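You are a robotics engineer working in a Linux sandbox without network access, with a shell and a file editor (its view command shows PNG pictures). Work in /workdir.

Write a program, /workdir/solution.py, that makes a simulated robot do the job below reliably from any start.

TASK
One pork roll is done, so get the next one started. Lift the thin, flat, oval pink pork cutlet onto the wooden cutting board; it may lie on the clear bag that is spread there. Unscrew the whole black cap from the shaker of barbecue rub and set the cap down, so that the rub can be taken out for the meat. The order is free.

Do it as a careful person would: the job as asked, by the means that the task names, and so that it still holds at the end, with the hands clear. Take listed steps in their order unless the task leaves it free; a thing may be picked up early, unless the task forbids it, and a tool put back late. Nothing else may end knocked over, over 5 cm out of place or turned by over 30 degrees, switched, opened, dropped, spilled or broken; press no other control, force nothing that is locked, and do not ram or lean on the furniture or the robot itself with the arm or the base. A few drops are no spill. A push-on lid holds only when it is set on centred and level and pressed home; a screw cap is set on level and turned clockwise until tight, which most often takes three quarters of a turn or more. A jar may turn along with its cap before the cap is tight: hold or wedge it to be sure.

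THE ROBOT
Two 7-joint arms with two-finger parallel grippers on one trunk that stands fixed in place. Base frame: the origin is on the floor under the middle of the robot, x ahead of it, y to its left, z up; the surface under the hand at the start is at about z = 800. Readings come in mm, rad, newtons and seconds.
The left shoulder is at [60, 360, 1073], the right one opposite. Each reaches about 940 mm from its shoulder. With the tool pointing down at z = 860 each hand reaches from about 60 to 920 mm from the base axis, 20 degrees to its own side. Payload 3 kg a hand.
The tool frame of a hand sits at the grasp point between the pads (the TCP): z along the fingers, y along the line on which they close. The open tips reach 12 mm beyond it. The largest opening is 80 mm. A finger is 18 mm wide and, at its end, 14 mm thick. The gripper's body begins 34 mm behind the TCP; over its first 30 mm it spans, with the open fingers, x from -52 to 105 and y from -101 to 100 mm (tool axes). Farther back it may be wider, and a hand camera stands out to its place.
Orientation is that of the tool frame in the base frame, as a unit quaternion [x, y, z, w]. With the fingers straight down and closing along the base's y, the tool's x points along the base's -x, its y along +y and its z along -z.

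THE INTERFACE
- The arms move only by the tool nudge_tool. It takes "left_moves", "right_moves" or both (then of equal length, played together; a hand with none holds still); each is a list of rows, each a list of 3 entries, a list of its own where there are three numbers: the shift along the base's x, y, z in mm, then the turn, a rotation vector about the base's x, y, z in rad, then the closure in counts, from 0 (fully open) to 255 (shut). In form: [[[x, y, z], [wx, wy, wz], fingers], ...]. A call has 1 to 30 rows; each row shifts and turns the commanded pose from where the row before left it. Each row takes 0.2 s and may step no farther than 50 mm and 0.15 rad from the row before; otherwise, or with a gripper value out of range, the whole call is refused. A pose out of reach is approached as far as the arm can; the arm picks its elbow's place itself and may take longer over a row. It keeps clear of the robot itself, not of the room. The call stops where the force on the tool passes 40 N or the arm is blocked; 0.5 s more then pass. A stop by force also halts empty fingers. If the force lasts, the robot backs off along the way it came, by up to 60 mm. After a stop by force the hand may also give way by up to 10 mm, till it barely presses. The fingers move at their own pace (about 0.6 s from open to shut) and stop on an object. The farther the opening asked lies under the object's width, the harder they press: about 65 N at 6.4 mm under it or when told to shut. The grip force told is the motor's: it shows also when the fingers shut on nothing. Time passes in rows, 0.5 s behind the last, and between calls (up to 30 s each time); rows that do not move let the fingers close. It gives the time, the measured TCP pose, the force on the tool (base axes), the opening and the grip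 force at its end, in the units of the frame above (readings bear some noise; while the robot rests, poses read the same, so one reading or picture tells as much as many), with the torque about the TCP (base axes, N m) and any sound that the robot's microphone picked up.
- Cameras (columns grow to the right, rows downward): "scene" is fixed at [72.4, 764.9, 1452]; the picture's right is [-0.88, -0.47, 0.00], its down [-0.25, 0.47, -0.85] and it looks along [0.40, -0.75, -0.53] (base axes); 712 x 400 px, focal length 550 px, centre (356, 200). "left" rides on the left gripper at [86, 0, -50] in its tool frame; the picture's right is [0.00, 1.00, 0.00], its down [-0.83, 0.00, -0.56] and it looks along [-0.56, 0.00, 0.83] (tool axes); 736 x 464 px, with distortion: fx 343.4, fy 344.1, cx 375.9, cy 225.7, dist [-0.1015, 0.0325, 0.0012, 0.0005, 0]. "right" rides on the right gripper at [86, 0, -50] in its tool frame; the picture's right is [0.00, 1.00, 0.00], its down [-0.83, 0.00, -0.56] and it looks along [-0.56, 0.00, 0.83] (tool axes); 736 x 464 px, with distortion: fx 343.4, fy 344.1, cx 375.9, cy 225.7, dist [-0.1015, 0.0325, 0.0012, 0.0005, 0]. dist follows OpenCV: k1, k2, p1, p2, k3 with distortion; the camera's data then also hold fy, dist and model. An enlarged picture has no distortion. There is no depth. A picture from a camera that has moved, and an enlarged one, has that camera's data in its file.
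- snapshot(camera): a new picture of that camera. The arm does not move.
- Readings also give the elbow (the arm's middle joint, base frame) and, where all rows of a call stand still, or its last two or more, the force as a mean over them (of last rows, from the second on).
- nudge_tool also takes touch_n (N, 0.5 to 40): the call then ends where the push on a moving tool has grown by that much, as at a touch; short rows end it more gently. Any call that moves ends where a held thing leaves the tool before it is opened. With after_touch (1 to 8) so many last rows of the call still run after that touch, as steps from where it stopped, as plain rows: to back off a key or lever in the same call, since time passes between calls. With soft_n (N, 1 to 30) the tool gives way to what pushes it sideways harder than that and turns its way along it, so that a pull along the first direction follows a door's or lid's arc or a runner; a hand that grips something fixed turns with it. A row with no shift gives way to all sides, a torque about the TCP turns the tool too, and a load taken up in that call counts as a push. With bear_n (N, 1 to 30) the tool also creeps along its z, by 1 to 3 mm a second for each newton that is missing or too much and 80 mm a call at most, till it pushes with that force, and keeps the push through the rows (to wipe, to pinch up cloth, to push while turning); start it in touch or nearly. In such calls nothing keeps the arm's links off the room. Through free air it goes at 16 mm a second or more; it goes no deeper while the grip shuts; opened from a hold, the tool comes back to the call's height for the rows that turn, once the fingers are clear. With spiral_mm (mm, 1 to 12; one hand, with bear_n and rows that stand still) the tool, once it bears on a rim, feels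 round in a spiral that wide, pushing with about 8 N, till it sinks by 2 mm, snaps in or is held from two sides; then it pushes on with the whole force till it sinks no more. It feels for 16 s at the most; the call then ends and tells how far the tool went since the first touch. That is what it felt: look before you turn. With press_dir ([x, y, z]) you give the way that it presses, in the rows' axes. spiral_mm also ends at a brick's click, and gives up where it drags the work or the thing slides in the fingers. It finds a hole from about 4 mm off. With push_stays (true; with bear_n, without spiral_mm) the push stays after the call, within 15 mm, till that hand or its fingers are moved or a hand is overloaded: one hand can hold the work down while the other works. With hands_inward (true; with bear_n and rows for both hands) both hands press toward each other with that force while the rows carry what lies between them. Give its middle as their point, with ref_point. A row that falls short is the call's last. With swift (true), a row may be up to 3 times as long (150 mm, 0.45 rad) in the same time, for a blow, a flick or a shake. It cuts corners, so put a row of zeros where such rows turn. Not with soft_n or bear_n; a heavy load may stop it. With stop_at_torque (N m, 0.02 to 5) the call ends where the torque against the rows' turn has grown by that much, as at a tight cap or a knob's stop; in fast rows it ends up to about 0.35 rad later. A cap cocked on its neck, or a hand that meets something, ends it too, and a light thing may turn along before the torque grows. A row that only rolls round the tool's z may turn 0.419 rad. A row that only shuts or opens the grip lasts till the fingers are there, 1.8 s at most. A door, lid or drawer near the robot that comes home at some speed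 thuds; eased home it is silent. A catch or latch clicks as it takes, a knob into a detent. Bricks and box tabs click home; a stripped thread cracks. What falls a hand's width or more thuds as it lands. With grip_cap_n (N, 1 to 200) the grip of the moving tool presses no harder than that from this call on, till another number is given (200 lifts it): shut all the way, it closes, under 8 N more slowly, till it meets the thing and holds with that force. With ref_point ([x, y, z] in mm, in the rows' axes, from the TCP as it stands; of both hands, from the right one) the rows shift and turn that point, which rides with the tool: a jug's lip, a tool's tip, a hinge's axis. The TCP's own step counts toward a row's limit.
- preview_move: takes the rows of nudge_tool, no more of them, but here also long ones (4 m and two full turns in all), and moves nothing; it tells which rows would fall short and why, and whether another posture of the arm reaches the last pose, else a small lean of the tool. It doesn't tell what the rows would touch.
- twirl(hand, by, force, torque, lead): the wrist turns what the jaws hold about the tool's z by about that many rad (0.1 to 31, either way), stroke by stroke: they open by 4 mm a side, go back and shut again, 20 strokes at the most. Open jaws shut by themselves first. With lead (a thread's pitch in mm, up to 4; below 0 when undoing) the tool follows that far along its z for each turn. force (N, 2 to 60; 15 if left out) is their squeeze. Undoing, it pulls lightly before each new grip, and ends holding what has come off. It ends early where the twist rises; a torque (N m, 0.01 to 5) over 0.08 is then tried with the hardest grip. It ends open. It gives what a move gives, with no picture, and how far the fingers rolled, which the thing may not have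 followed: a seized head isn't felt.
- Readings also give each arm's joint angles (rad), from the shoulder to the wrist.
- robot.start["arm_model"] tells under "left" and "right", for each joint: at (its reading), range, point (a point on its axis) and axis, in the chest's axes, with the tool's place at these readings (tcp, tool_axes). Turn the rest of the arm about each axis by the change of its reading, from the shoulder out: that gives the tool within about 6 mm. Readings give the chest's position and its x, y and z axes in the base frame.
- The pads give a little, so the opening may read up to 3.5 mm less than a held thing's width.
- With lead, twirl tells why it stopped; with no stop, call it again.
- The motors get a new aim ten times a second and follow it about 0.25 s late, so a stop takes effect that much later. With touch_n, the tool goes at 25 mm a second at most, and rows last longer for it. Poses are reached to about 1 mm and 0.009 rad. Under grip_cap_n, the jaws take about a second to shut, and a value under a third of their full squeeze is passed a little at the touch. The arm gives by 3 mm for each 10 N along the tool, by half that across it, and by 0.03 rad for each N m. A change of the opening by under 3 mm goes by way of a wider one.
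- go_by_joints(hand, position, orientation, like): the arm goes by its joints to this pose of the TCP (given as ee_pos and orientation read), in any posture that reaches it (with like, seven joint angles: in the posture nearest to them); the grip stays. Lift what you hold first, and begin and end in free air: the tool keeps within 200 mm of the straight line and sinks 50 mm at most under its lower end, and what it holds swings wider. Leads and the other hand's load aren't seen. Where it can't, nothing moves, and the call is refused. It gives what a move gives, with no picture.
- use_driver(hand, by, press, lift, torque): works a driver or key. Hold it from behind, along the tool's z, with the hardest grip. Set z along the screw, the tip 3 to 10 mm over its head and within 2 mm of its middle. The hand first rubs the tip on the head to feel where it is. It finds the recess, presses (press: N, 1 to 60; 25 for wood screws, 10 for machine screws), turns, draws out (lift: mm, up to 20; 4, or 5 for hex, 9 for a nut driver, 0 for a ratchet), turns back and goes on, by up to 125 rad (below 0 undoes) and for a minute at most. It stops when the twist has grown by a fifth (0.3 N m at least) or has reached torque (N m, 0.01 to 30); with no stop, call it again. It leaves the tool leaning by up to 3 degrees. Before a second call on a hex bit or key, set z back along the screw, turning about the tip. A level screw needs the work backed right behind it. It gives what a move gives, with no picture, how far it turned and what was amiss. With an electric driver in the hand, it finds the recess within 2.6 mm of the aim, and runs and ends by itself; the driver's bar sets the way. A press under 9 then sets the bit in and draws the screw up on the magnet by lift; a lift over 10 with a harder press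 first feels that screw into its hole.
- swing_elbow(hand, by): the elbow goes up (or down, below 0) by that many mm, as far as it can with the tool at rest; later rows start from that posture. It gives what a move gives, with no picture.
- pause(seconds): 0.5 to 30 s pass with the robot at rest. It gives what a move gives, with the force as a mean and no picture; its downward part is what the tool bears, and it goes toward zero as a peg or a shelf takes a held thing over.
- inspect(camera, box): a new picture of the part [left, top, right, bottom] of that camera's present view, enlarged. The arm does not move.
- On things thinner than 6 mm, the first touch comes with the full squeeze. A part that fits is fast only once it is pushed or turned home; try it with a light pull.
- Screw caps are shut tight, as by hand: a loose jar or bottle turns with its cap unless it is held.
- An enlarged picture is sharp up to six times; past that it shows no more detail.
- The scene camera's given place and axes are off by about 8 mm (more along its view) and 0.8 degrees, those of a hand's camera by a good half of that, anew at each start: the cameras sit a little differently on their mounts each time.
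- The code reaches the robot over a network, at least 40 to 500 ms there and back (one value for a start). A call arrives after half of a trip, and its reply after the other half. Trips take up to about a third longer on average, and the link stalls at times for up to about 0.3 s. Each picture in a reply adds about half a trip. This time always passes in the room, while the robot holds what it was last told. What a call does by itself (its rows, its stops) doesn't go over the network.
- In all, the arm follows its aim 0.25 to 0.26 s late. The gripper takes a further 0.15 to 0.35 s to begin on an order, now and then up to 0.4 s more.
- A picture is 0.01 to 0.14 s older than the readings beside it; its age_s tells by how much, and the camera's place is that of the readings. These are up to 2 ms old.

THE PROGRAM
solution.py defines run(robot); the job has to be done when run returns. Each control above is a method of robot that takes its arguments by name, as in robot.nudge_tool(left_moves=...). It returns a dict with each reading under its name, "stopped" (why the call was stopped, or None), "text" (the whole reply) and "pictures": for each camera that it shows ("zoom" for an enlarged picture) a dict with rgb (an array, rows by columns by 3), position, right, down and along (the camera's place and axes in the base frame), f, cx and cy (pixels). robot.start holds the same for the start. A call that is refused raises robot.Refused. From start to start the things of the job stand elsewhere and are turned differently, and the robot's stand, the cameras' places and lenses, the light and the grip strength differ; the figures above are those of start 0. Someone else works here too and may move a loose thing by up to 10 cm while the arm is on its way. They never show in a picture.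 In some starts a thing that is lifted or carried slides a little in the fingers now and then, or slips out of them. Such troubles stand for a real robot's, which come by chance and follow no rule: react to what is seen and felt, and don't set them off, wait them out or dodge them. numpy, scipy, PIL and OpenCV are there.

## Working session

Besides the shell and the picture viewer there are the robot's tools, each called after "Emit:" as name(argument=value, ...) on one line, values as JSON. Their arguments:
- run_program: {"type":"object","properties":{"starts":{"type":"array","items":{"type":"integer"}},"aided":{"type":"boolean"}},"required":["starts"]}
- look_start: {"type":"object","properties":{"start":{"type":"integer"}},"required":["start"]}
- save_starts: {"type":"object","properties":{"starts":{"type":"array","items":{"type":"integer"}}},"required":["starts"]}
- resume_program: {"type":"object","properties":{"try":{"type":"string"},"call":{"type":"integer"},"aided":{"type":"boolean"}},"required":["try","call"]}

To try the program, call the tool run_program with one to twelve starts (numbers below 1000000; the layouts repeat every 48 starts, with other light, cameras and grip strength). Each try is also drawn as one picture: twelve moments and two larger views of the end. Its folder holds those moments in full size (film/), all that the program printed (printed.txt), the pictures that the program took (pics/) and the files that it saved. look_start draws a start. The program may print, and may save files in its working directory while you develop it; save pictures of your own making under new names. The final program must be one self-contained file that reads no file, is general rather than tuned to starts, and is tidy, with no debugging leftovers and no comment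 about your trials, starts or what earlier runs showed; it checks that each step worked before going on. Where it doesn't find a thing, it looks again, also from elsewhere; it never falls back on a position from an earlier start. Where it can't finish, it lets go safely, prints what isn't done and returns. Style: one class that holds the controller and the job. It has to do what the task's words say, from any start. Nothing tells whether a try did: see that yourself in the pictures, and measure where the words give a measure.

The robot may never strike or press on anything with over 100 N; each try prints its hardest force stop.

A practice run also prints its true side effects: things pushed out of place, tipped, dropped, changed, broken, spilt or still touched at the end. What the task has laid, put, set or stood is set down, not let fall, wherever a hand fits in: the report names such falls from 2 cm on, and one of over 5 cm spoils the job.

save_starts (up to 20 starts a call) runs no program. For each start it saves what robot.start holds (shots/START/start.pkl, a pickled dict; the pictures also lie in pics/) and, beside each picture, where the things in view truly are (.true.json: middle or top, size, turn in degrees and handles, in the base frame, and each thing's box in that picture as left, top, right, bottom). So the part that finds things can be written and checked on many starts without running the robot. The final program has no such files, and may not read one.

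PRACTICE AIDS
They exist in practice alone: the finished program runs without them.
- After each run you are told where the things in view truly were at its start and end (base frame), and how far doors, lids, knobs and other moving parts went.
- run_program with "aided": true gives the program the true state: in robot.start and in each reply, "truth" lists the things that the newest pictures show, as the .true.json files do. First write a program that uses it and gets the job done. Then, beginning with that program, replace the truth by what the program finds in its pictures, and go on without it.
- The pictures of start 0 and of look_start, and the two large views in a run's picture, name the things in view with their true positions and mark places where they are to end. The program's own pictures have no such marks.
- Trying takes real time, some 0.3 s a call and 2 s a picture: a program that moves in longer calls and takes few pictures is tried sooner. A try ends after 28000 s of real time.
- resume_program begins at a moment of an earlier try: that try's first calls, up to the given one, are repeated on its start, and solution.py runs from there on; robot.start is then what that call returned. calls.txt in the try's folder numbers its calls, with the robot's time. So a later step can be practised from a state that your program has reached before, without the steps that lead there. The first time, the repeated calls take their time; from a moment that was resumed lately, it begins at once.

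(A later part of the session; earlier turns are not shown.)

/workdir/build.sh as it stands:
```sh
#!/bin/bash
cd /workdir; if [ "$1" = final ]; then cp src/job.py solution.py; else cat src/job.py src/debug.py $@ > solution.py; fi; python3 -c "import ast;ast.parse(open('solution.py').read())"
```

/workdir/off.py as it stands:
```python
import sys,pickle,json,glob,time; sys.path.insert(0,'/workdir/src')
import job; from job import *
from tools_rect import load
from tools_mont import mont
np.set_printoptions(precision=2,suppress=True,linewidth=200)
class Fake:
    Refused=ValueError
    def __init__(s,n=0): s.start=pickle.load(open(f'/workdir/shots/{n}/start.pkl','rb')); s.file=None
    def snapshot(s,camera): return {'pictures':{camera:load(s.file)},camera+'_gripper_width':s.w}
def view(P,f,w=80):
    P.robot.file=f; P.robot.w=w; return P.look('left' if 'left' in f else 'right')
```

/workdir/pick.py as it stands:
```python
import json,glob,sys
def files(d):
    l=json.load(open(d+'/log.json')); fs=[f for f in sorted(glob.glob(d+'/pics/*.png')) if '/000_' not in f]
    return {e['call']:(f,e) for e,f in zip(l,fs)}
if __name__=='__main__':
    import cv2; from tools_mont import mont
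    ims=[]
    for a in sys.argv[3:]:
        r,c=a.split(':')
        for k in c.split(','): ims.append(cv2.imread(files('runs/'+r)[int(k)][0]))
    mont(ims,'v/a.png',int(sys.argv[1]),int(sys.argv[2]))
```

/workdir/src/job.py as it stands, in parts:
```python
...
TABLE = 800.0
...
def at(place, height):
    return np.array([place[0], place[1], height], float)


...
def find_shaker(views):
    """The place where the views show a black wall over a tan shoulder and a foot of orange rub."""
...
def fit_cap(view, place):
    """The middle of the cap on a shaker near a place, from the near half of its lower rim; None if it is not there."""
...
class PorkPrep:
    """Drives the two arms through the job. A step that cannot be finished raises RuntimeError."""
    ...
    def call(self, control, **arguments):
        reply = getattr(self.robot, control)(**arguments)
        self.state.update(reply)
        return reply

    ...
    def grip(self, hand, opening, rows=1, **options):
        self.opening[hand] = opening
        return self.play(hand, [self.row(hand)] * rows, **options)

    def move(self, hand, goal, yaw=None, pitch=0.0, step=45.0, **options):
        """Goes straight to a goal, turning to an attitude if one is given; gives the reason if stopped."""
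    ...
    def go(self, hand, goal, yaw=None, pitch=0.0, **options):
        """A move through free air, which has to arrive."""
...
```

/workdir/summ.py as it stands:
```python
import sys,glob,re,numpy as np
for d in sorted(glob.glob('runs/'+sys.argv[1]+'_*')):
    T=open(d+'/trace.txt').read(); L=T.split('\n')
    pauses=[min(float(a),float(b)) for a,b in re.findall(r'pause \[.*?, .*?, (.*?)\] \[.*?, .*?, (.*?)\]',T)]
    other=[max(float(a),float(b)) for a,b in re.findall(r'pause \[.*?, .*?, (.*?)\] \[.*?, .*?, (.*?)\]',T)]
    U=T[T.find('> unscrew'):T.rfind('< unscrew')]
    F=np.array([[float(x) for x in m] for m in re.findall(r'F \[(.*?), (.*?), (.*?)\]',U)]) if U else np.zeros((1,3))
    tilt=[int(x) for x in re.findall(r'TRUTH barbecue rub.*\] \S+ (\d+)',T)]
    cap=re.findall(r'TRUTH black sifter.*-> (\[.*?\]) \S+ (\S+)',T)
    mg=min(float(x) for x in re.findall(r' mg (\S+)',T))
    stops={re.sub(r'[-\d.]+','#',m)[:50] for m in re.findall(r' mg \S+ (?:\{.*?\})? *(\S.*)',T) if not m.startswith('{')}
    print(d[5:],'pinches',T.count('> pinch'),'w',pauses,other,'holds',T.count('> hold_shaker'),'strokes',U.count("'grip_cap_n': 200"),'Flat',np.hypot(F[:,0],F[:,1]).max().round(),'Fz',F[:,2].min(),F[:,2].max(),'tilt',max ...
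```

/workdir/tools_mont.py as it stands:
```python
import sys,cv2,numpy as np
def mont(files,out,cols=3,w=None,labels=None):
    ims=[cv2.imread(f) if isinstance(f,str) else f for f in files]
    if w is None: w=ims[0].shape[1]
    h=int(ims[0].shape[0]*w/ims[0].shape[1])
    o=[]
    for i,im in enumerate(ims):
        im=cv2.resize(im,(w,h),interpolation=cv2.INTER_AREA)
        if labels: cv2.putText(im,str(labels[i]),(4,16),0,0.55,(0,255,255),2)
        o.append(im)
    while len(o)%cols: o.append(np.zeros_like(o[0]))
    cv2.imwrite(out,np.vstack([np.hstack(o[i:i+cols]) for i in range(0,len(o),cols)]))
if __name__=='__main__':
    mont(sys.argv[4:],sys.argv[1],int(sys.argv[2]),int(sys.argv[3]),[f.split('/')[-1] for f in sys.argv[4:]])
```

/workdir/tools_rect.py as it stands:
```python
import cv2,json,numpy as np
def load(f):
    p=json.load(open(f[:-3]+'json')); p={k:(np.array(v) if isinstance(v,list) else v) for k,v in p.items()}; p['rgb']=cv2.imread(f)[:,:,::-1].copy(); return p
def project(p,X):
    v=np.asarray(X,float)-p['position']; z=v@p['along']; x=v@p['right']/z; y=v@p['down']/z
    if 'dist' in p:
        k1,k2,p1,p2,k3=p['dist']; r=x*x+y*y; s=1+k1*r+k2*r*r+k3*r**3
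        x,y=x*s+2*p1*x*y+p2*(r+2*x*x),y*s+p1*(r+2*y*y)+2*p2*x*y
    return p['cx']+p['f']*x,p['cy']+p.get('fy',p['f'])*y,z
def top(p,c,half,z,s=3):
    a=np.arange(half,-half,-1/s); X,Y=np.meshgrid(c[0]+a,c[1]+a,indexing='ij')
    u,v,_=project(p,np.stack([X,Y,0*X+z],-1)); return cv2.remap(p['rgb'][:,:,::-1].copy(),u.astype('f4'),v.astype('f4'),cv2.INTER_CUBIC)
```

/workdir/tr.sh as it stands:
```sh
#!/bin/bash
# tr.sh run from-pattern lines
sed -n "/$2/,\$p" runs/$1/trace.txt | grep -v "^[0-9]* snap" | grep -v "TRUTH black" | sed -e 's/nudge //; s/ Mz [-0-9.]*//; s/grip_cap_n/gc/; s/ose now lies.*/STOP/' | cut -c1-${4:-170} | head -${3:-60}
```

Emit:
run_program(starts=[97,98,102,105,108,115,118,120,122,123])

```text
start 97: the program ran to its end; ended at 191 s after 111 calls; force stops 0; side effects: none; picture: runs/020_start97/film.png
truly, at the start (base frame, mm): pounded pork cutlet middle [399.0, 404.0, 804.0]; cutting board top [840.0, 487.0, 820.0], turned -90.0 degrees; barbecue rub shaker middle [220.0, 170.0, 865.0], turned -90.0 degrees; shaker flap middle [218.0, 164.0, 947.0], turned to 62.0 degrees (shut 0.0, open 130.0); black sifter cap middle [220.0, 170.0, 925.0], turned -90.0 degrees; sauce flip lid middle [659.0, 120.0, 991.0], turned to -0.0 degrees (shut 0.0, open 150.0); probe thermometer middle [505.0, 85.0, 808.0], turned -90.0 degrees; button middle [505.0, 170.0, 817.0], slid to -0.0 (shut 0.0, open 2.0); barbecue sauce bottle middle [660.0, 120.0, 893.0], turned -90.0 degrees; pastry brush middle [575.0, 40.0, 806.0], turned -90.0 degrees; tongs middle [518.0, -186.0, 815.0], turned -90.0 degrees; steel sauce bowl middle [690.0, 15.0, 826.0], turned -90.0 degrees; slab of sliced bacon middle [604.0, 674.0, 826.0];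 bacon-wrapped pork roll middle [630.0, -192.0, 826.0]; bacon wrapper middle [596.0, 698.0, 818.0]
truly, at the end (base frame, mm): pounded pork cutlet middle [687.0, 415.0, 824.0]; cutting board top [840.0, 487.0, 820.0], turned -90.0 degrees; barbecue rub shaker middle [217.0, 167.0, 865.0], turned -81.0 degrees; smoker lid middle [599.0, -611.0, 872.0], turned to -0.0 degrees (shut 0.0, open 102.0)
truly, parts that move: shaker flap turns from 0 (shut) to 130 (open) degrees: 62 at the start, 61.9 to 62 on the way, 61.9 at the end; sauce flip lid turns from 0 (shut) to 150 (open) degrees: -0 at the start, -0 to -0 on the way, -0 at the end; button slides from 0 (shut) to 2 (open) mm: -0 at the start, -0 to -0 on the way, -0 at the end; smoker lid turns from 0 (shut) to 102 (open) degrees: -0 at the start, -0 to -0 on the way, -0 at the end
Done: laying the cutlet on the board.
Done: taking the cap off.

start 98: the program ran to its end; ended at 191 s after 118 calls; force stops 0; side effects: none; picture: runs/020_start98/film.png
truly, at the start (base frame, mm): pounded pork cutlet middle [399.0, 254.0, 804.0]; cutting board top [840.0, 337.0, 820.0], turned -90.0 degrees; barbecue rub shaker middle [296.0, 105.0, 865.0], turned 18.0 degrees; shaker flap middle [303.0, 105.0, 947.0], turned to 62.0 degrees (shut 0.0, open 130.0); black sifter cap middle [296.0, 105.0, 925.0], turned 18.0 degrees; sauce flip lid middle [659.0, -30.0, 991.0], turned to -0.0 degrees (shut 0.0, open 150.0); button middle [505.0, 20.0, 817.0], slid to -0.0 (shut 0.0, open 2.0); probe thermometer middle [505.0, -65.0, 808.0], turned -90.0 degrees; barbecue sauce bottle middle [660.0, -30.0, 893.0], turned -90.0 degrees; pastry brush middle [575.0, -110.0, 806.0], turned -90.0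 degrees; slab of sliced bacon middle [604.0, 524.0, 826.0]; bacon wrapper middle [596.0, 548.0, 818.0]; clear zip bag middle [717.0, 337.0, 820.0]; steel sauce bowl middle [690.0, -135.0, 826.0], turned -90.0 degrees
truly, at the end (base frame, mm): pounded pork cutlet middle [680.0, 361.0, 824.0]; cutting board top [840.0, 337.0, 820.0], turned -90.0 degrees; barbecue rub shaker middle [294.0, 107.0, 865.0], turned 18.0 degrees; slab of sliced bacon middle [604.0, 524.0, 826.0]; bacon wrapper middle [596.0, 548.0, 818.0]
truly, parts that move: shaker flap turns from 0 (shut) to 130 (open) degrees: 62 at the start, 61.9 to 62 on the way, 61.9 at the end; sauce flip lid turns from 0 (shut) to 150 (open) degrees: -0 at the start, -0 to -0 on the way, -0 at the end; button slides from 0 (shut) to 2 (open) mm: -0 at the start, -0 to -0 on the way, -0 at the end; mustard flip lid turns from 0 (shut) to 150 (open) degrees: -0 at the start, -0 to -0 on the way, -0 at the end
Done: laying the cutlet on the board.
Done: taking the cap off.

start 102: the program ran to its end; ended at 212 s after 112 calls; force stops 0; side effects: none; picture: runs/020_start102/film.png
truly, at the start (base frame, mm): pounded pork cutlet middle [449.0, 54.0, 804.0]; cutting board top [890.0, 137.0, 820.0], turned -90.0 degrees; barbecue rub shaker middle [312.0, 53.0, 865.0], turned -5.0 degrees; shaker flap middle [318.0, 50.0, 947.0], turned to 62.0 degrees (shut 0.0, open 130.0); black sifter cap middle [312.0, 53.0, 925.0], turned -5.0 degrees; bacon wrapper middle [646.0, 348.0, 818.0]; slab of sliced bacon middle [654.0, 324.0, 826.0]; button middle [555.0, -180.0, 817.0], slid to -0.0 (shut 0.0, open 2.0); probe thermometer middle [555.0, -265.0, 808.0], turned -90.0 degrees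; sauce flip lid middle [709.0, -230.0, 991.0], turned to -0.0 degrees (shut 0.0, open 150.0); barbecue sauce bottle middle [710.0, -230.0, 893.0], turned -90.0 degrees; pastry brush middle [625.0, -310.0, 806.0], turned -90.0 degrees
truly, at the end (base frame, mm): pounded pork cutlet middle [736.0, 175.0, 824.0]; cutting board top [890.0, 137.0, 820.0], turned -90.0 degrees; barbecue rub shaker middle [311.0, 53.0, 865.0], turned -6.0 degrees; tongs middle [568.0, -536.0, 815.0], turned -90.0 degrees
truly, parts that move: shaker flap turns from 0 (shut) to 130 (open) degrees: 62 at the start, 61.8 to 62 on the way, 61.8 at the end; button slides from 0 (shut) to 2 (open) mm: -0 at the start, -0 to -0 on the way, -0 at the end; sauce flip lid turns from 0 (shut) to 150 (open) degrees: -0 at the start, -0 to -0 on the way, -0 at the end
Done: laying the cutlet on the board.
Done: taking the cap off.

start 105: the program ran to its end; ended at 187 s after 111 calls; force stops 0; side effects: none; picture: runs/020_start105/film.png
truly, at the start (base frame, mm): pounded pork cutlet middle [399.0, -96.0, 804.0]; cutting board top [840.0, -13.0, 820.0], turned -90.0 degrees; barbecue rub shaker middle [261.0, -89.0, 865.0], turned 38.0 degrees; sauce flip lid middle [659.0, -380.0, 991.0], turned to -0.0 degrees (shut 0.0, open 150.0); barbecue sauce bottle middle [660.0, -380.0, 893.0], turned -90.0 degrees; button middle [505.0, -330.0, 817.0], slid to -0.0 (shut 0.0, open 2.0); shaker flap middle [267.0, -87.0, 947.0], turned to 62.0 degrees (shut 0.0, open 130.0); probe thermometer middle [505.0, -415.0, 808.0], turned -90.0 degrees; black sifter cap middle [261.0, -89.0, 925.0], turned 38.0 degrees; pastry brush middle [575.0, -460.0, 806.0], turned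 -90.0 degrees; steel sauce bowl middle [690.0, -485.0, 826.0], turned -90.0 degrees; slab of sliced bacon middle [604.0, 174.0, 826.0]; bacon wrapper middle [596.0, 198.0, 818.0]; clear zip bag middle [716.0, -13.0, 820.0]; tongs middle [518.0, -686.0, 815.0], turned -90.0 degrees; ham slice middle [737.0, -637.0, 803.0]
truly, at the end (base frame, mm): pounded pork cutlet middle [667.0, -86.0, 824.0]; cutting board top [840.0, -13.0, 820.0], turned -90.0 degrees; barbecue rub shaker middle [261.0, -89.0, 865.0], turned 40.0 degrees; sauce flip lid middle [659.0, -380.0, 991.0], turned to -0.0 degrees (shut 0.0, open 150.0); barbecue sauce bottle middle [660.0, -380.0, 893.0], turned -90.0 degrees
truly, parts that move: sauce flip lid turns from 0 (shut) to 150 (open) degrees: -0 at the start, -0 to -0 on the way, -0 at the end; button slides from 0 (shut) to 2 (open) mm: -0 at the start, -0 to -0 on the way, -0 at the end; shaker flap turns from 0 (shut) to 130 (open) degrees: 62 at the start, 61.9 to 62 on the way, 61.9 at the end; kettle lid vent turns from 0 (shut) to 45 (open) degrees: 45 at the start, 45 to 45 on the way, 45 at the end
Done: laying the cutlet on the board.
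Done: taking the cap off.

start 108: the program ran to its end; ended at 219 s after 112 calls; force stops 0; side effects: none; picture: runs/020_start108/film.png
truly, at the start (base frame, mm): pounded pork cutlet middle [399.0, 304.0, 804.0]; cutting board top [840.0, 387.0, 820.0], turned -90.0 degrees; barbecue rub shaker middle [316.0, 224.0, 865.0], turned 8.0 degrees; sauce flip lid middle [659.0, 20.0, 991.0], turned to -0.0 degrees (shut 0.0, open 150.0); shaker flap middle [323.0, 223.0, 947.0], turned to 62.0 degrees (shut 0.0, open 130.0); black sifter cap middle [316.0, 224.0, 925.0], turned 8.0 degrees; barbecue sauce bottle middle [660.0, 20.0, 893.0], turned -90.0 degrees; button middle [505.0, 70.0, 817.0], slid to -0.0 (shut 0.0, open 2.0); probe thermometer middle [505.0, -15.0, 808.0], turned -90.0 degrees; slab of sliced bacon middle [604.0, 574.0, 826.0]; bacon wrapper middle [596.0, 598.0, 818.0]; pastry brush middle [575.0, -60.0, 806.0], turned -90.0 degrees; clear zip bag middle [717.0, 387.0, 820.0]; steel sauce bowl middle [690.0, -85.0, 826.0], turned -90.0 degrees
truly, at the end (base frame, mm): pounded pork cutlet middle [679.0, 365.0, 824.0]; cutting board top [840.0, 387.0, 820.0], turned -90.0 degrees; barbecue rub shaker middle [331.0, 233.0, 865.0], turned 7.0 degrees; shaker flap middle [411.0, 364.0, 834.0], turned to 61.8 degrees (shut 0.0, open 130.0); black sifter cap middle [411.0, 371.0, 811.0], turned -71.0 degrees; smoker lid middle [599.0, -711.0, 872.0], turned to -0.0 degrees (shut 0.0, open 102.0); slab of sliced bacon middle [604.0, 574.0, 826.0]
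truly, parts that move: sauce flip lid turns from 0 (shut) to 150 (open) degrees: -0 at the start, -0 to -0 on the way, -0 at the end; shaker flap turns from 0 (shut) to 130 (open) degrees: 62 at the start, 61.8 to 62 on the way, 61.8 at the end; button slides from 0 (shut) to 2 (open) mm: -0 at the start, -0 to -0 on the way, -0 at the end; smoker lid turns from 0 (shut) to 102 (open) degrees: -0 at the start, -0 to -0 on the way, -0 at the end
Done: laying the cutlet on the board.
Done: taking the cap off.

start 115: the program ran to its end; ended at 212 s after 117 calls; force stops 0; side effects: none; picture: runs/020_start115/film.png
truly, at the start (base frame, mm): pounded pork cutlet middle [399.0, 304.0, 804.0]; cutting board top [840.0, 387.0, 820.0], turned -90.0 degrees; barbecue rub shaker middle [464.0, 161.0, 865.0], turned 79.0 degrees; sauce flip lid middle [659.0, 20.0, 991.0], turned to -0.0 degrees (shut 0.0, open 150.0); barbecue sauce bottle middle [660.0, 20.0, 893.0], turned -90.0 degrees; shaker flap middle [467.0, 167.0, 947.0], turned to 62.0 degrees (shut 0.0, open 130.0); black sifter cap middle [464.0, 161.0, 925.0], turned 79.0 degrees; steel sauce bowl middle [690.0, -85.0, 826.0], turned -90.0 degrees; pastry brush middle [575.0, -60.0, 806.0], turned -90.0 degrees; probe thermometer middle [505.0, -15.0, 808.0], turned -90.0 degrees; slab of sliced bacon middle [604.0, 574.0, 826.0]; bacon wrapper middle [596.0, 598.0, 818.0]; ham slice middle [737.0, -237.0, 803.0]; bacon-wrapped pork roll middle [630.0, -292.0, 826.0]; tongs middle [518.0, -286.0, 815.0], turned -90.0 degrees; clear zip bag middle [717.0, 387.0, 820.0]
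truly, at the end (base frame, mm): pounded pork cutlet middle [677.0, 360.0, 824.0]; cutting board top [840.0, 387.0, 820.0], turned -90.0 degrees; barbecue rub shaker middle [464.0, 161.0, 865.0], turned 79.0 degrees; smoker lid middle [599.0, -711.0, 872.0], turned to -0.0 degrees (shut 0.0, open 102.0); slab of sliced bacon middle [604.0, 574.0, 826.0]
truly, parts that move: sauce flip lid turns from 0 (shut) to 150 (open) degrees: -0 at the start, -0 to -0 on the way, -0 at the end; shaker flap turns from 0 (shut) to 130 (open) degrees: 62 at the start, 61.8 to 62 on the way, 61.8 at the end; button slides from 0 (shut) to 2 (open) mm: -0 at the start, -0 to -0 on the way, -0 at the end; smoker lid turns from 0 (shut) to 102 (open) degrees: -0 at the start, -0 to -0 on the way, -0 at the end
Done: laying the cutlet on the board.
Done: taking the cap off.

start 118: the program ran to its end; ended at 203 s after 112 calls; force stops 0; side effects: none; picture: runs/020_start118/film.png
truly, at the start (base frame, mm): pounded pork cutlet middle [449.0, -46.0, 804.0]; cutting board top [890.0, 37.0, 820.0], turned -90.0 degrees; barbecue rub shaker middle [277.0, -145.0, 865.0], turned -22.0 degrees; sauce flip lid middle [709.0, -330.0, 991.0], turned to -0.0 degrees (shut 0.0, open 150.0); slab of sliced bacon middle [654.0, 224.0, 826.0]; bacon wrapper middle [646.0, 248.0, 818.0]; barbecue sauce bottle middle [710.0, -330.0, 893.0], turned -90.0 degrees; button middle [555.0, -280.0, 817.0], slid to -0.0 (shut 0.0, open 2.0); shaker flap middle [282.0, -149.0, 947.0], turned to 62.0 degrees (shut 0.0, open 130.0); probe thermometer middle [555.0, -365.0, 808.0], turned -90.0 degrees; black sifter cap middle [277.0, -145.0, 925.0], turned -22.0 degrees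; clear zip bag middle [767.0, 37.0, 820.0]; pastry brush middle [625.0, -410.0, 806.0], turned -90.0 degrees; steel sauce bowl middle [740.0, -435.0, 826.0], turned -90.0 degrees
truly, at the end (base frame, mm): pounded pork cutlet middle [728.0, 61.0, 824.0]; cutting board top [890.0, 37.0, 820.0], turned -90.0 degrees; barbecue rub shaker middle [276.0, -144.0, 865.0], turned -22.0 degrees; shaker flap middle [384.0, -341.0, 834.0], turned to 61.8 degrees (shut 0.0, open 130.0); sauce flip lid middle [709.0, -330.0, 991.0], turned to -0.0 degrees (shut 0.0, open 150.0); black sifter cap middle [386.0, -334.0, 811.0], turned -86.0 degrees
truly, parts that move: sauce flip lid turns from 0 (shut) to 150 (open) degrees: -0 at the start, -0 to -0 on the way, -0 at the end; button slides from 0 (shut) to 2 (open) mm: -0 at the start, -0 to -0 on the way, -0 at the end; shaker flap turns from 0 (shut) to 130 (open) degrees: 62 at the start, 61.8 to 62 on the way, 61.8 at the end; kettle lid vent turns from 0 (shut) to 45 (open) degrees: 45 at the start, 45 to 45 on the way, 45 at the end
Done: laying the cutlet on the board.
Done: taking the cap off.

start 120: the program ran to its end; ended at 189 s after 112 calls; force stops 0; side effects: none; picture: runs/020_start120/film.png
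truly, at the start (base frame, mm): pounded pork cutlet middle [399.0, 204.0, 804.0]; cutting board top [840.0, 287.0, 820.0], turned -90.0 degrees; barbecue rub shaker middle [382.0, -217.0, 865.0], turned 144.0 degrees; sauce flip lid middle [659.0, -80.0, 991.0], turned to -0.0 degrees (shut 0.0, open 150.0); shaker flap middle [378.0, -212.0, 947.0], turned to 62.0 degrees (shut 0.0, open 130.0); barbecue sauce bottle middle [660.0, -80.0, 893.0], turned -90.0 degrees; black sifter cap middle [382.0, -217.0, 925.0], turned 144.0 degrees; steel sauce bowl middle [690.0, -185.0, 826.0], turned -90.0 degrees; pastry brush middle [575.0, -160.0, 806.0], turned -90.0 degrees; bacon-wrapped pork roll middle [630.0, -392.0, 826.0]; tongs middle [518.0, -386.0, 815.0], turned -90.0 degrees; clear zip bag middle [717.0, 287.0, 820.0]; ham slice middle [737.0, -337.0, 803.0]; probe thermometer middle [505.0, -115.0, 808.0], turned -90.0 degrees; white prep tray middle [735.0, -390.0, 808.0], turned -90.0 degrees; button middle [505.0, -30.0, 817.0], slid to -0.0 (shut 0.0, open 2.0)
truly, at the end (base frame, mm): pounded pork cutlet middle [688.0, 320.0, 824.0]; cutting board top [840.0, 287.0, 820.0], turned -90.0 degrees; barbecue rub shaker middle [381.0, -217.0, 865.0], turned 144.0 degrees; shaker flap middle [386.0, -341.0, 834.0], turned to 61.9 degrees (shut 0.0, open 130.0); black sifter cap middle [382.0, -346.0, 811.0], turned 69.0 degrees; tongs middle [518.0, -386.0, 815.0], turned -90.0 degrees; slab of sliced bacon middle [604.0, 474.0, 826.0]; bacon wrapper middle [596.0, 498.0, 818.0]
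truly, parts that move: sauce flip lid turns from 0 (shut) to 150 (open) degrees: -0 at the start, -0 to -0 on the way, -0 at the end; shaker flap turns from 0 (shut) to 130 (open) degrees: 62 at the start, 61.9 to 62 on the way, 61.9 at the end; button slides from 0 (shut) to 2 (open) mm: -0 at the start, -0 to -0 on the way, -0 at the end
Done: laying the cutlet on the board.
Done: taking the cap off.

start 122: the program ran to its end; ended at 207 s after 113 calls; force stops 0; side effects: none; picture: runs/020_start122/film.png
truly, at the start (base frame, mm): pounded pork cutlet middle [449.0, 154.0, 804.0]; cutting board top [890.0, 237.0, 820.0], turned -90.0 degrees; barbecue rub shaker middle [500.0, 39.0, 865.0], turned -2.0 degrees; sauce flip lid middle [709.0, -130.0, 991.0], turned to -0.0 degrees (shut 0.0, open 150.0); shaker flap middle [506.0, 37.0, 947.0], turned to 62.0 degrees (shut 0.0, open 130.0); black sifter cap middle [500.0, 39.0, 925.0], turned -2.0 degrees; barbecue sauce bottle middle [710.0, -130.0, 893.0], turned -90.0 degrees; button middle [555.0, -80.0, 817.0], slid to -0.0 (shut 0.0, open 2.0); probe thermometer middle [555.0, -165.0, 808.0], turned -90.0 degrees; pastry brush middle [625.0, -210.0, 806.0], turned -90.0 degrees; steel sauce bowl middle [740.0, -235.0, 826.0], turned -90.0 degrees; slab of sliced bacon middle [654.0, 424.0, 826.0]; bacon wrapper middle [646.0, 448.0, 818.0]; tongs middle [568.0, -436.0, 815.0], turned -90.0 degrees; clear zip bag middle [767.0, 237.0, 820.0]; bacon-wrapped pork roll middle [680.0, -442.0, 826.0]
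truly, at the end (base frame, mm): pounded pork cutlet middle [734.0, 281.0, 824.0]; cutting board top [890.0, 237.0, 820.0], turned -90.0 degrees; barbecue rub shaker middle [501.0, 39.0, 865.0], turned -2.0 degrees; tongs middle [568.0, -436.0, 815.0], turned -90.0 degrees
truly, parts that move: sauce flip lid turns from 0 (shut) to 150 (open) degrees: -0 at the start, -0 to -0 on the way, -0 at the end; shaker flap turns from 0 (shut) to 130 (open) degrees: 62 at the start, 61.8 to 62 on the way, 61.8 at the end; button slides from 0 (shut) to 2 (open) mm: -0 at the start, -0 to -0 on the way, -0 at the end
Done: laying the cutlet on the board.
Done: taking the cap off.

start 123: the program ran to its end; ended at 212 s after 111 calls; force stops 0; side effects: none; picture: runs/020_start123/film.png
truly, at the start (base frame, mm): pounded pork cutlet middle [399.0, 504.0, 804.0]; cutting board top [840.0, 587.0, 820.0], turned -90.0 degrees; barbecue rub shaker middle [285.0, 115.0, 865.0], turned -84.0 degrees; shaker flap middle [284.0, 108.0, 947.0], turned to 62.0 degrees (shut 0.0, open 130.0); black sifter cap middle [285.0, 115.0, 925.0], turned -84.0 degrees; tongs middle [518.0, -86.0, 815.0], turned -90.0 degrees; sauce flip lid middle [659.0, 220.0, 991.0], turned to -0.0 degrees (shut 0.0, open 150.0); pastry brush middle [575.0, 140.0, 806.0], turned -90.0 degrees; probe thermometer middle [505.0, 185.0, 808.0], turned -90.0 degrees; barbecue sauce bottle middle [660.0, 220.0, 893.0], turned -90.0 degrees; bacon-wrapped pork roll middle [630.0, -92.0, 826.0]; button middle [505.0, 270.0, 817.0], slid to -0.0 (shut 0.0, open 2.0); steel sauce bowl middle [690.0, 115.0, 826.0], turned -90.0 degrees; ham slice middle [737.0, -37.0, 803.0]
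truly, at the end (base frame, mm): pounded pork cutlet middle [684.0, 542.0, 824.0]; cutting board top [840.0, 587.0, 820.0], turned -90.0 degrees; barbecue rub shaker middle [285.0, 115.0, 865.0], turned -83.0 degrees; smoker lid middle [599.0, -511.0, 872.0], turned to -0.0 degrees (shut 0.0, open 102.0); smoker chimney cap middle [716.0, -637.0, 954.0], turned to 100.0 degrees (shut 0.0, open 100.0)
truly, parts that move: shaker flap turns from 0 (shut) to 130 (open) degrees: 62 at the start, 61.8 to 62 on the way, 61.8 at the end; sauce flip lid turns from 0 (shut) to 150 (open) degrees: -0 at the start, -0 to -0 on the way, -0 at the end; button slides from 0 (shut) to 2 (open) mm: -0 at the start, -0 to -0 on the way, -0 at the end; smoker lid turns from 0 (shut) to 102 (open) degrees: -0 at the start, -0 to -0 on the way, -0 at the end; smoker chimney cap turns from 0 (shut) to 100 (open) degrees: 100 at the start, 100 to 100 on the way, 100 at the end
Done: laying the cutlet on the board.
Done: taking the cap off.
```

```bash
cd /workdir && python3 summ.py 020 | cut -c1-150; ./tr.sh 020_start108 "find_board" 38 150; grep -E "fit_cap|hold_shaker|find_shaker|plan_" runs/020_start108/trace.txt | tail -14; tail -12 runs/020_start108/trace.txt | cut -c1-150
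```

```text
020_start102 pinches 1 w [-0.97] [-0.05] holds 1 strokes 5 Flat 2.0 Fz -7.02 3.7 tilt 0 cap [] mg 0.22 ['stopped in row # (left hand): the force on th
020_start105 pinches 1 w [-1.07] [0.03] holds 1 strokes 5 Flat 4.0 Fz -6.59 3.9 tilt 0 cap [] mg 0.15 ['stopped in row # (right hand): the force on th
020_start108 pinches 1 w [-1.0] [-0.04] holds 1 strokes 5 Flat 3.0 Fz -6.64 4.6 tilt 0 cap [] mg 0.03 ['stopped in row # (left hand): the force on the
020_start115 pinches 1 w [-0.95] [-0.09] holds 1 strokes 5 Flat 2.0 Fz -6.34 3.2 tilt 0 cap [] mg 0.12 ['stopped in row # (left hand): the force on th
020_start118 pinches 1 w [-1.04] [-0.07] holds 1 strokes 5 Flat 4.0 Fz -5.92 4.5 tilt 0 cap [] mg 0.06 ['stopped in row # (left hand): the force on th
020_start120 pinches 1 w [-0.9] [0.0] holds 1 strokes 5 Flat 3.0 Fz -5.57 3.3 tilt 0 cap [] mg 0.07 ['stopped in row # (left hand): the force on the t
020_start122 pinches 1 w [-1.03] [-0.07] holds 1 strokes 5 Flat 2.0 Fz -5.77 5.6 tilt 0 cap [] mg 0.38 ['stopped in row # (left hand): the force on th
020_start123 pinches 1 w [-1.11] [-0.1] holds 1 strokes 5 Flat 2.0 Fz -6.86 3.4 tilt 0 cap [] mg 0.17 ['stopped in row # (left hand): the force on the
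020_start97 pinches 1 w [-0.98] [0.03] holds 1 strokes 5 Flat 5.0 Fz -8.05 6.1 tilt 0 cap [] mg 0.12 ['stopped in row # (left hand): the force on the 
020_start98 pinches 1 w [-0.9] [-0.06] holds 1 strokes 5 Flat 4.0 Fz -5.27 4.2 tilt 0 cap [] mg 0.16 ['stopped in row # (left hand): the force on the 
   find_board -> {'score': 0.46, 'middle': [840.0, 388.0], 'yaw': -0.03}
   find_shaker -> [316.0, 232.0]
   find_cutlet -> {'score': 1.0, 'place': [402.2, 298.6], 'axis': 1.59}
> plan_carry
< plan_carry ['left', [680.0, 360.0], 3.86, 886.0]
13 26.6 right [400.7, -518.6, 1220.4] [0.2 0. ] w 79.9 g 0.1 F [0.6, 0.2, 0.7] mg 0.8   
14 31.9 left [404.9, 299.0, 1048.6] [-139.     0.1] w 80.4 g 0.1 F [0.4, -0.3, 0.4] mg 0.33   
   find_shaker -> [312.0, 224.0]
> pinch
16 33.7 left [402.0, 298.8, 1000.3] [-139.     0.1] w 80.4 g 0.0 F [0.4, 0.9, 0.5] mg 0.25   
   find_cutlet -> {'score': 1.0, 'place': [395.4, 299.9], 'axis': 1.58}
18 35.4 left [394.8, 300.3, 936.0] [-139.     0.1] w 80.4 g 0.0 F [0.0, 0.2, 0.3] mg 0.15   
   find_cutlet -> {'score': 1.0, 'place': [396.6, 300.5], 'axis': 1.58}
20 37.5 left [396.5, 300.7, 841.0] [-139.     0.1] w 54.9 g 0.0 F [0.6, -0.1, 0.7] mg 0.13   
21 40.2 left [397.5, 300.2, 820.2] [-139.     0.1] w 54.9 g 0.1 F [-0.1, -0.1, 2.0] mg 0.14 {'touch_n': 3} stopped in row 10 (left hand): the force on
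22 41.6 left [399.4, 300.3, 817.3] [-139.     0.3] w 54.9 g 0.6 F [-1.81, 0.14, 19.86] mg 0.15 {'bear_n': 30}  
23 47.0 left [400.6, 300.2, 816.2] [-138.6    0.6] w 0.6 g 42.5 F [-0.12, -0.35, 29.86] mg 0.15 {'bear_n': 30, 'gc': 25}  
24 49.4 left [394.1, 300.8, 885.4] [-138.5    0.3] w 0.6 g 42.8 F [-0.4, 0.7, -0.8] mg 0.12   
> holds_cutlet
25 pause [0.01, 0.13, -1.0] [-0.01, -0.08, -0.04]
< holds_cutlet True
< pinch True
> carry
26 56.4 left [678.7, 359.5, 886.1] [-138.5    0.1] w 0.6 g 42.3 F [0.1, 0.3, -1.2] mg 1.09   
27 59.1 left [679.9, 360.9, 841.9] [-138.6    0.3] w 0.6 g 43.0 F [-0.1, -0.7, 2.1] mg 1.09 {'touch_n': 4}  
< carry None
28 60.7 left [679.7, 360.7, 840.5] [-139.     0.3] w 54.4 g 0.1 F [-0.31, 0.11, 1.58] mg 1.09   
29 62.5 left [680.7, 361.6, 1050.4] [-139.     0.3] w 54.4 g 0.1 F [-0.4, 0.2, -0.8] mg 1.19   
30 63.9 left [680.9, 361.5, 1050.5] [-139.     0.3] w 79.8 g 0.0 F [0.16, 0.16, 0.08] mg 1.19   
   find_cutlet -> {'score': 1.0, 'place': [674.5, 361.4], 'axis': 1.31}
32 69.0 left [398.5, 198.5, 1249.0] [ 0.4 21.7] w 79.8 g 0.0 F [-0.4, 0.4, 0.0] mg 1.11   
33 72.1 right [399.4, -202.3, 1249.7] [-0.2 21.7] w 79.9 g 0.1 F [0.5, 0.0, 0.1] mg 1.11   
36 75.8 left [401.1, 429.8, 1250.1] [ 0.1 21.7] w 79.8 g 0.0 F [-0.5, 0.4, -0.1] mg 1.07   
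37 77.8 right [400.2, 30.0, 1249.6] [ 0.3 21.9] w 79.9 g 0.0 F [0.2, -0.4, -0.5] mg 1.28   
   find_shaker -> [332.0, 244.0]
> plan_hold
< plan_hold ['right', -1.35, [-0.01, -0.01, 0.71, 2.46, 1.88, 1.18, 0.65]]
> hold_shaker
> plan_hold
< plan_hold ['right', -1.35, [-0.01, -0.01, 0.71, 2.46, 1.88, 1.18, 0.65]]
> hold_shaker
   fit_cap -> [326.0, 234.0]
   fit_cap -> [338.2, 231.5]
   fit_cap -> [330.5, 226.5]
   fit_cap -> [330.5, 226.8]
   fit_cap -> [330.5, 226.8]
   fit_cap -> [330.8, 226.8]
   fit_cap -> [329.8, 226.8]
   fit_cap -> [328.2, 226.5]
< hold_shaker [329.9, 232.8]
> plan_set_down
< plan_set_down [[409.9, 371.3], -1.35]
104 201.7 nudge left [330.9, 233.0, 1049.4] [-77.7   0.2] w 79.9 g 0.0 F [0.1, 0.3, 0.0] Mz -0.01 mg 0.21   
105 snap left
   is_open -> True
106 205.1 nudge left [400.3, 520.0, 1220.1] [-0.2 -0.5] w 79.9 g 0.0 F [-0.2, 0.8, 0.0] Mz 0.04 mg 0.8   
> release_shaker
107 206.3 nudge right [331.8, 229.1, 858.4] [-77.5  83.1] w 53.8 g 10.3 F [0.11, 0.09, -0.13] Mz -0.02 mg 0.73 {'grip_cap_n': 8}  
108 208.6 nudge right [331.7, 229.1, 858.4] [-77.5  83.3] w 58.0 g 0.1 F [0.2, -0.07, 0.0] Mz -0.01 mg 0.73   
109 209.8 nudge right [331.8, 229.1, 858.4] [-77.5  83.3] w 79.9 g 0.2 F [-0.16, 0.18, -0.02] Mz -0.01 mg 0.73   
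110 212.1 nudge right [341.8, 185.0, 865.9] [-77.5  83.3] w 79.9 g 0.1 F [-0.5, -1.2, -0.2] Mz -0.03 mg 0.78   
111 214.3 nudge right [358.5, 117.4, 1049.6] [-77.5  83. ] w 79.9 g 0.0 F [0.4, 0.7, -0.8] Mz 0.0 mg 0.61   
112 218.4 go_by right [400.1, -520.1, 1220.3] [-0.  -0.2] w 79.9 g 0.0 F [-0.5, 1.1, 0.3] Mz 0.01 mg 0.81   
< release_shaker None
```

```bash
cd /workdir && python3 - <<'EOF'
from off import *
from pick import files
F=files('runs/020_start108'); P=PorkPrep(Fake(12))
for k in sorted(F)[:15]:
    v=view(P,F[k][0],F[k][1]['opening']); print(k,F[k][1]['hand'],F[k][1]['tcp'],find_shaker([v]),fit_cap(v,np.array([320.,226])))
EOF
ls runs/020_start108/film; python3 tools_mont.py v/a.png 2 712 runs/020_start108/film/0[1234]*
```

```text
3 left [398.7, 199.4, 1249.3] None None
4 right [399.1, -199.0, 1249.1] [316. 236.] [315. 234.]
7 left [400.2, 428.3, 1250.4] [320. 224.] [320.25 222.5 ]
8 right [401.1, 28.5, 1252.0] [316. 232.] [316.25 230.  ]
11 left [598.7, 451.5, 1251.5] None None
12 right [579.7, 0.6, 1248.7] None None
15 left [404.9, 299.0, 1048.6] [312. 224.] [313.25 225.25]
17 left [402.0, 298.8, 1000.3] [312. 224.] [314.5  226.25]
19 left [394.8, 300.3, 936.0] None [320.5 230.5]
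31 left [680.9, 361.5, 1050.5] None None
34 left [398.5, 198.6, 1249.3] None None
35 right [399.4, -202.3, 1249.7] [332. 244.] [331.5  243.25]
38 left [401.0, 430.0, 1250.5] [336. 232.] [336.  231.5]
39 right [400.2, 30.0, 1249.6] [332. 240.] [333. 240.]
43 left [332.1, 243.8, 1050.9] None [326. 234.]
00_0s.png
01_17s.png
02_32s.png
03_53s.png
04_69s.png
05_92s.png
06_104s.png
07_126s.png
08_141s.png
09_167s.png
10_189s.png
11_219s.png
```

View /workdir/v/a.png

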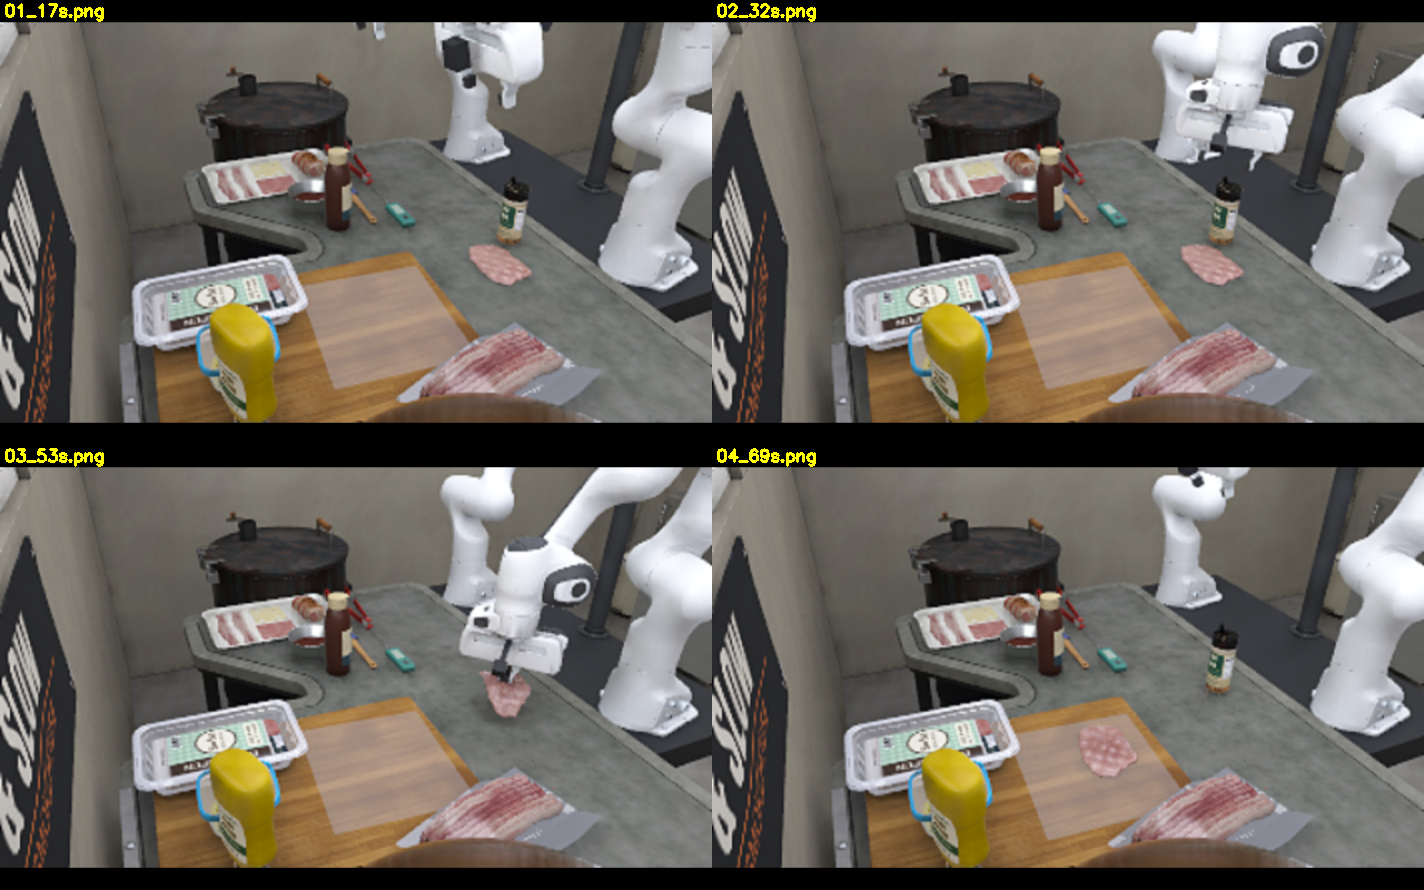

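```bash
cd /workdir && python3 - <<'EOF'
from pick import files
print({k:v[1]['tcp'] for k,v in list(files('runs/015_start12').items())[6:14]})
EOF
./tr.sh 015_start12 "> plan_carry" 24 120 | grep -v "TRUTH pounded"
```

```text
{18: [391.3, 298.5, 1047.8], 20: [390.9, 299.5, 1000.4], 22: [404.3, 308.2, 935.5], 29: [400.9, 308.3, 883.9], 35: [673.8, 361.6, 1051.4], 38: [401.7, 197.4, 1248.9], 39: [400.9, -201.1, 1247.7], 43: [400.5, 428.5, 1251.4]}
> plan_carry
< plan_carry ['left', [676.0, 358.0], 3.86, 886.0]
15 32.1 right [399.3, -517.9, 1223.5] [-0.  -0.1] w 79.6 g 0.1 F [0.0, -0.3, -0.2] mg 0.8  
16 34.0 right [400.2, -520.5, 1219.6] [-0.   0.3] w 79.6 g 0.2 F [0.8, -1.0, 0.2] mg 0.8  
17 38.7 left [391.3, 298.5, 1047.8] [-139.   -0.] w 80.0 g 0.1 F [0.8, -0.7, 0.1] mg 0.3  
   find_shaker -> [320.0, 232.0]
> pinch
19 41.1 left [390.9, 299.5, 1000.4] [-139.    0.] w 80.0 g 0.1 F [0.1, -0.4, 0.5] mg 0.22  
   find_cutlet -> {'score': 1.0, 'place': [404.2, 306.9], 'axis': 1.59}
21 43.3 left [404.3, 308.2, 935.5] [-139.1   -0.1] w 80.0 g 0.0 F [-0.2, -0.7, 0.5] mg 0.18  
   find_cutlet -> {'score': 1.0, 'place': [405.4, 307.6], 'axis': 1.58}
23 45.9 left [401.1, 305.9, 841.0] [-139.   -0.] w 54.7 g 0.1 F [0.0, 0.1, -0.2] mg 0.14  
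24 47.1 left [406.3, 306.6, 840.9] [-139.1    0. ] w 54.7 g 0.1 F [0.2, -0.4, -0.3] mg 0.16  
25 49.6 left [407.2, 309.3, 820.3] [-139.     0.1] w 54.7 g 0.1 F [0.6, 1.1, 1.4] mg 0.17 {'touch_n': 3} STOP
26 51.3 left [408.7, 308.0, 817.2] [-139.     0.3] w 55.2 g 0.4 F [-0.75, 0.63, 19.13] mg 0.17 {'bear_n': 30} 
27 56.7 left [409.5, 307.0, 816.2] [-139.1    0.4] w 0.7 g 25.6 F [0.4, -0.45, 29.59] mg 0.17 {'bear_n': 30, 'gc': 25} 
28 59.3 left [400.9, 308.3, 883.9] [-139.1   -0.1] w 0.6 g 25.4 F [0.5, 0.3, -1.6] mg 0.14  
> holds_cutlet
   beyond 1383.9985
< holds_cutlet True
< pinch True
> carry
```

```bash
cd /workdir && python3 pick.py 2 736 020_start108:17,19 015_start12:20,22
```

```text
(no output)
```

View /workdir/v/a.png

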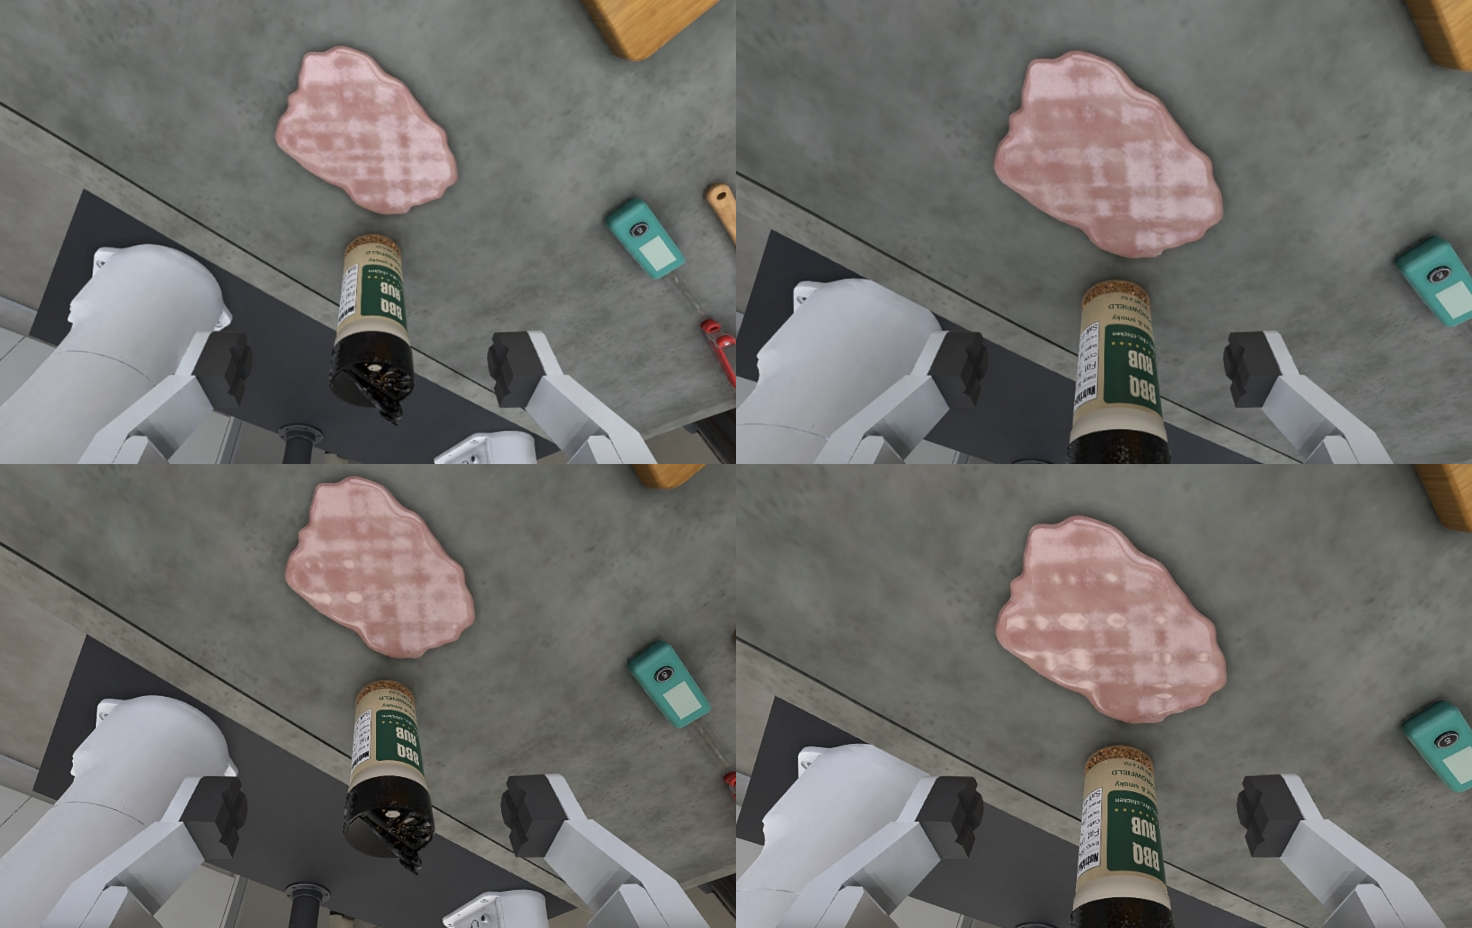

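```bash
cd /workdir && cat > exp/e108.py <<'EOF'

def run(robot):
    P = PorkPrep(robot); h='left'; place=np.array([396.6,300.5])
    def show(tag, cam=None):
        if cam: P.call('snapshot', camera=cam)
        s = P.state
        t = s.get('truth') or []
        t = t.get('things', []) if isinstance(t, dict) else t
        tt = {x['name']: x for x in t}
        a = tt.get('barbecue rub shaker', {})
        print(tag, s['clock'], s['left_ee_pos'], s['left_contact_force'], '|', a.get('centre'), a.get('yaw'), a.get('tilt'))
    show('start','scene')
    P.opening[h]=55
    P.go(h, at(place, 842), step=30); show('842')
    P.move(h, at(place, TABLE + 10), step=3, touch_n=3); show('touch')
    P.grip(h, 55, 3, bear_n=30); show('bear')
    P.grip(h, 0, 4, bear_n=30, grip_cap_n=25); show('shut')
    P.robot.inspect(camera='scene', box=[420,60,660,300]); P.call('snapshot', camera='right'); P.call('snapshot', camera='scene')
    for z in (830,850,870,890):
        P.move(h, at(place, z), step=10); show('up')
    for x in (410,430,460,520):
        P.move(h, np.array([x,300+(x-396)*.21,886]), step=25); show('carry')
EOF
./build.sh exp/e108.py
```

```text
(no output)
```

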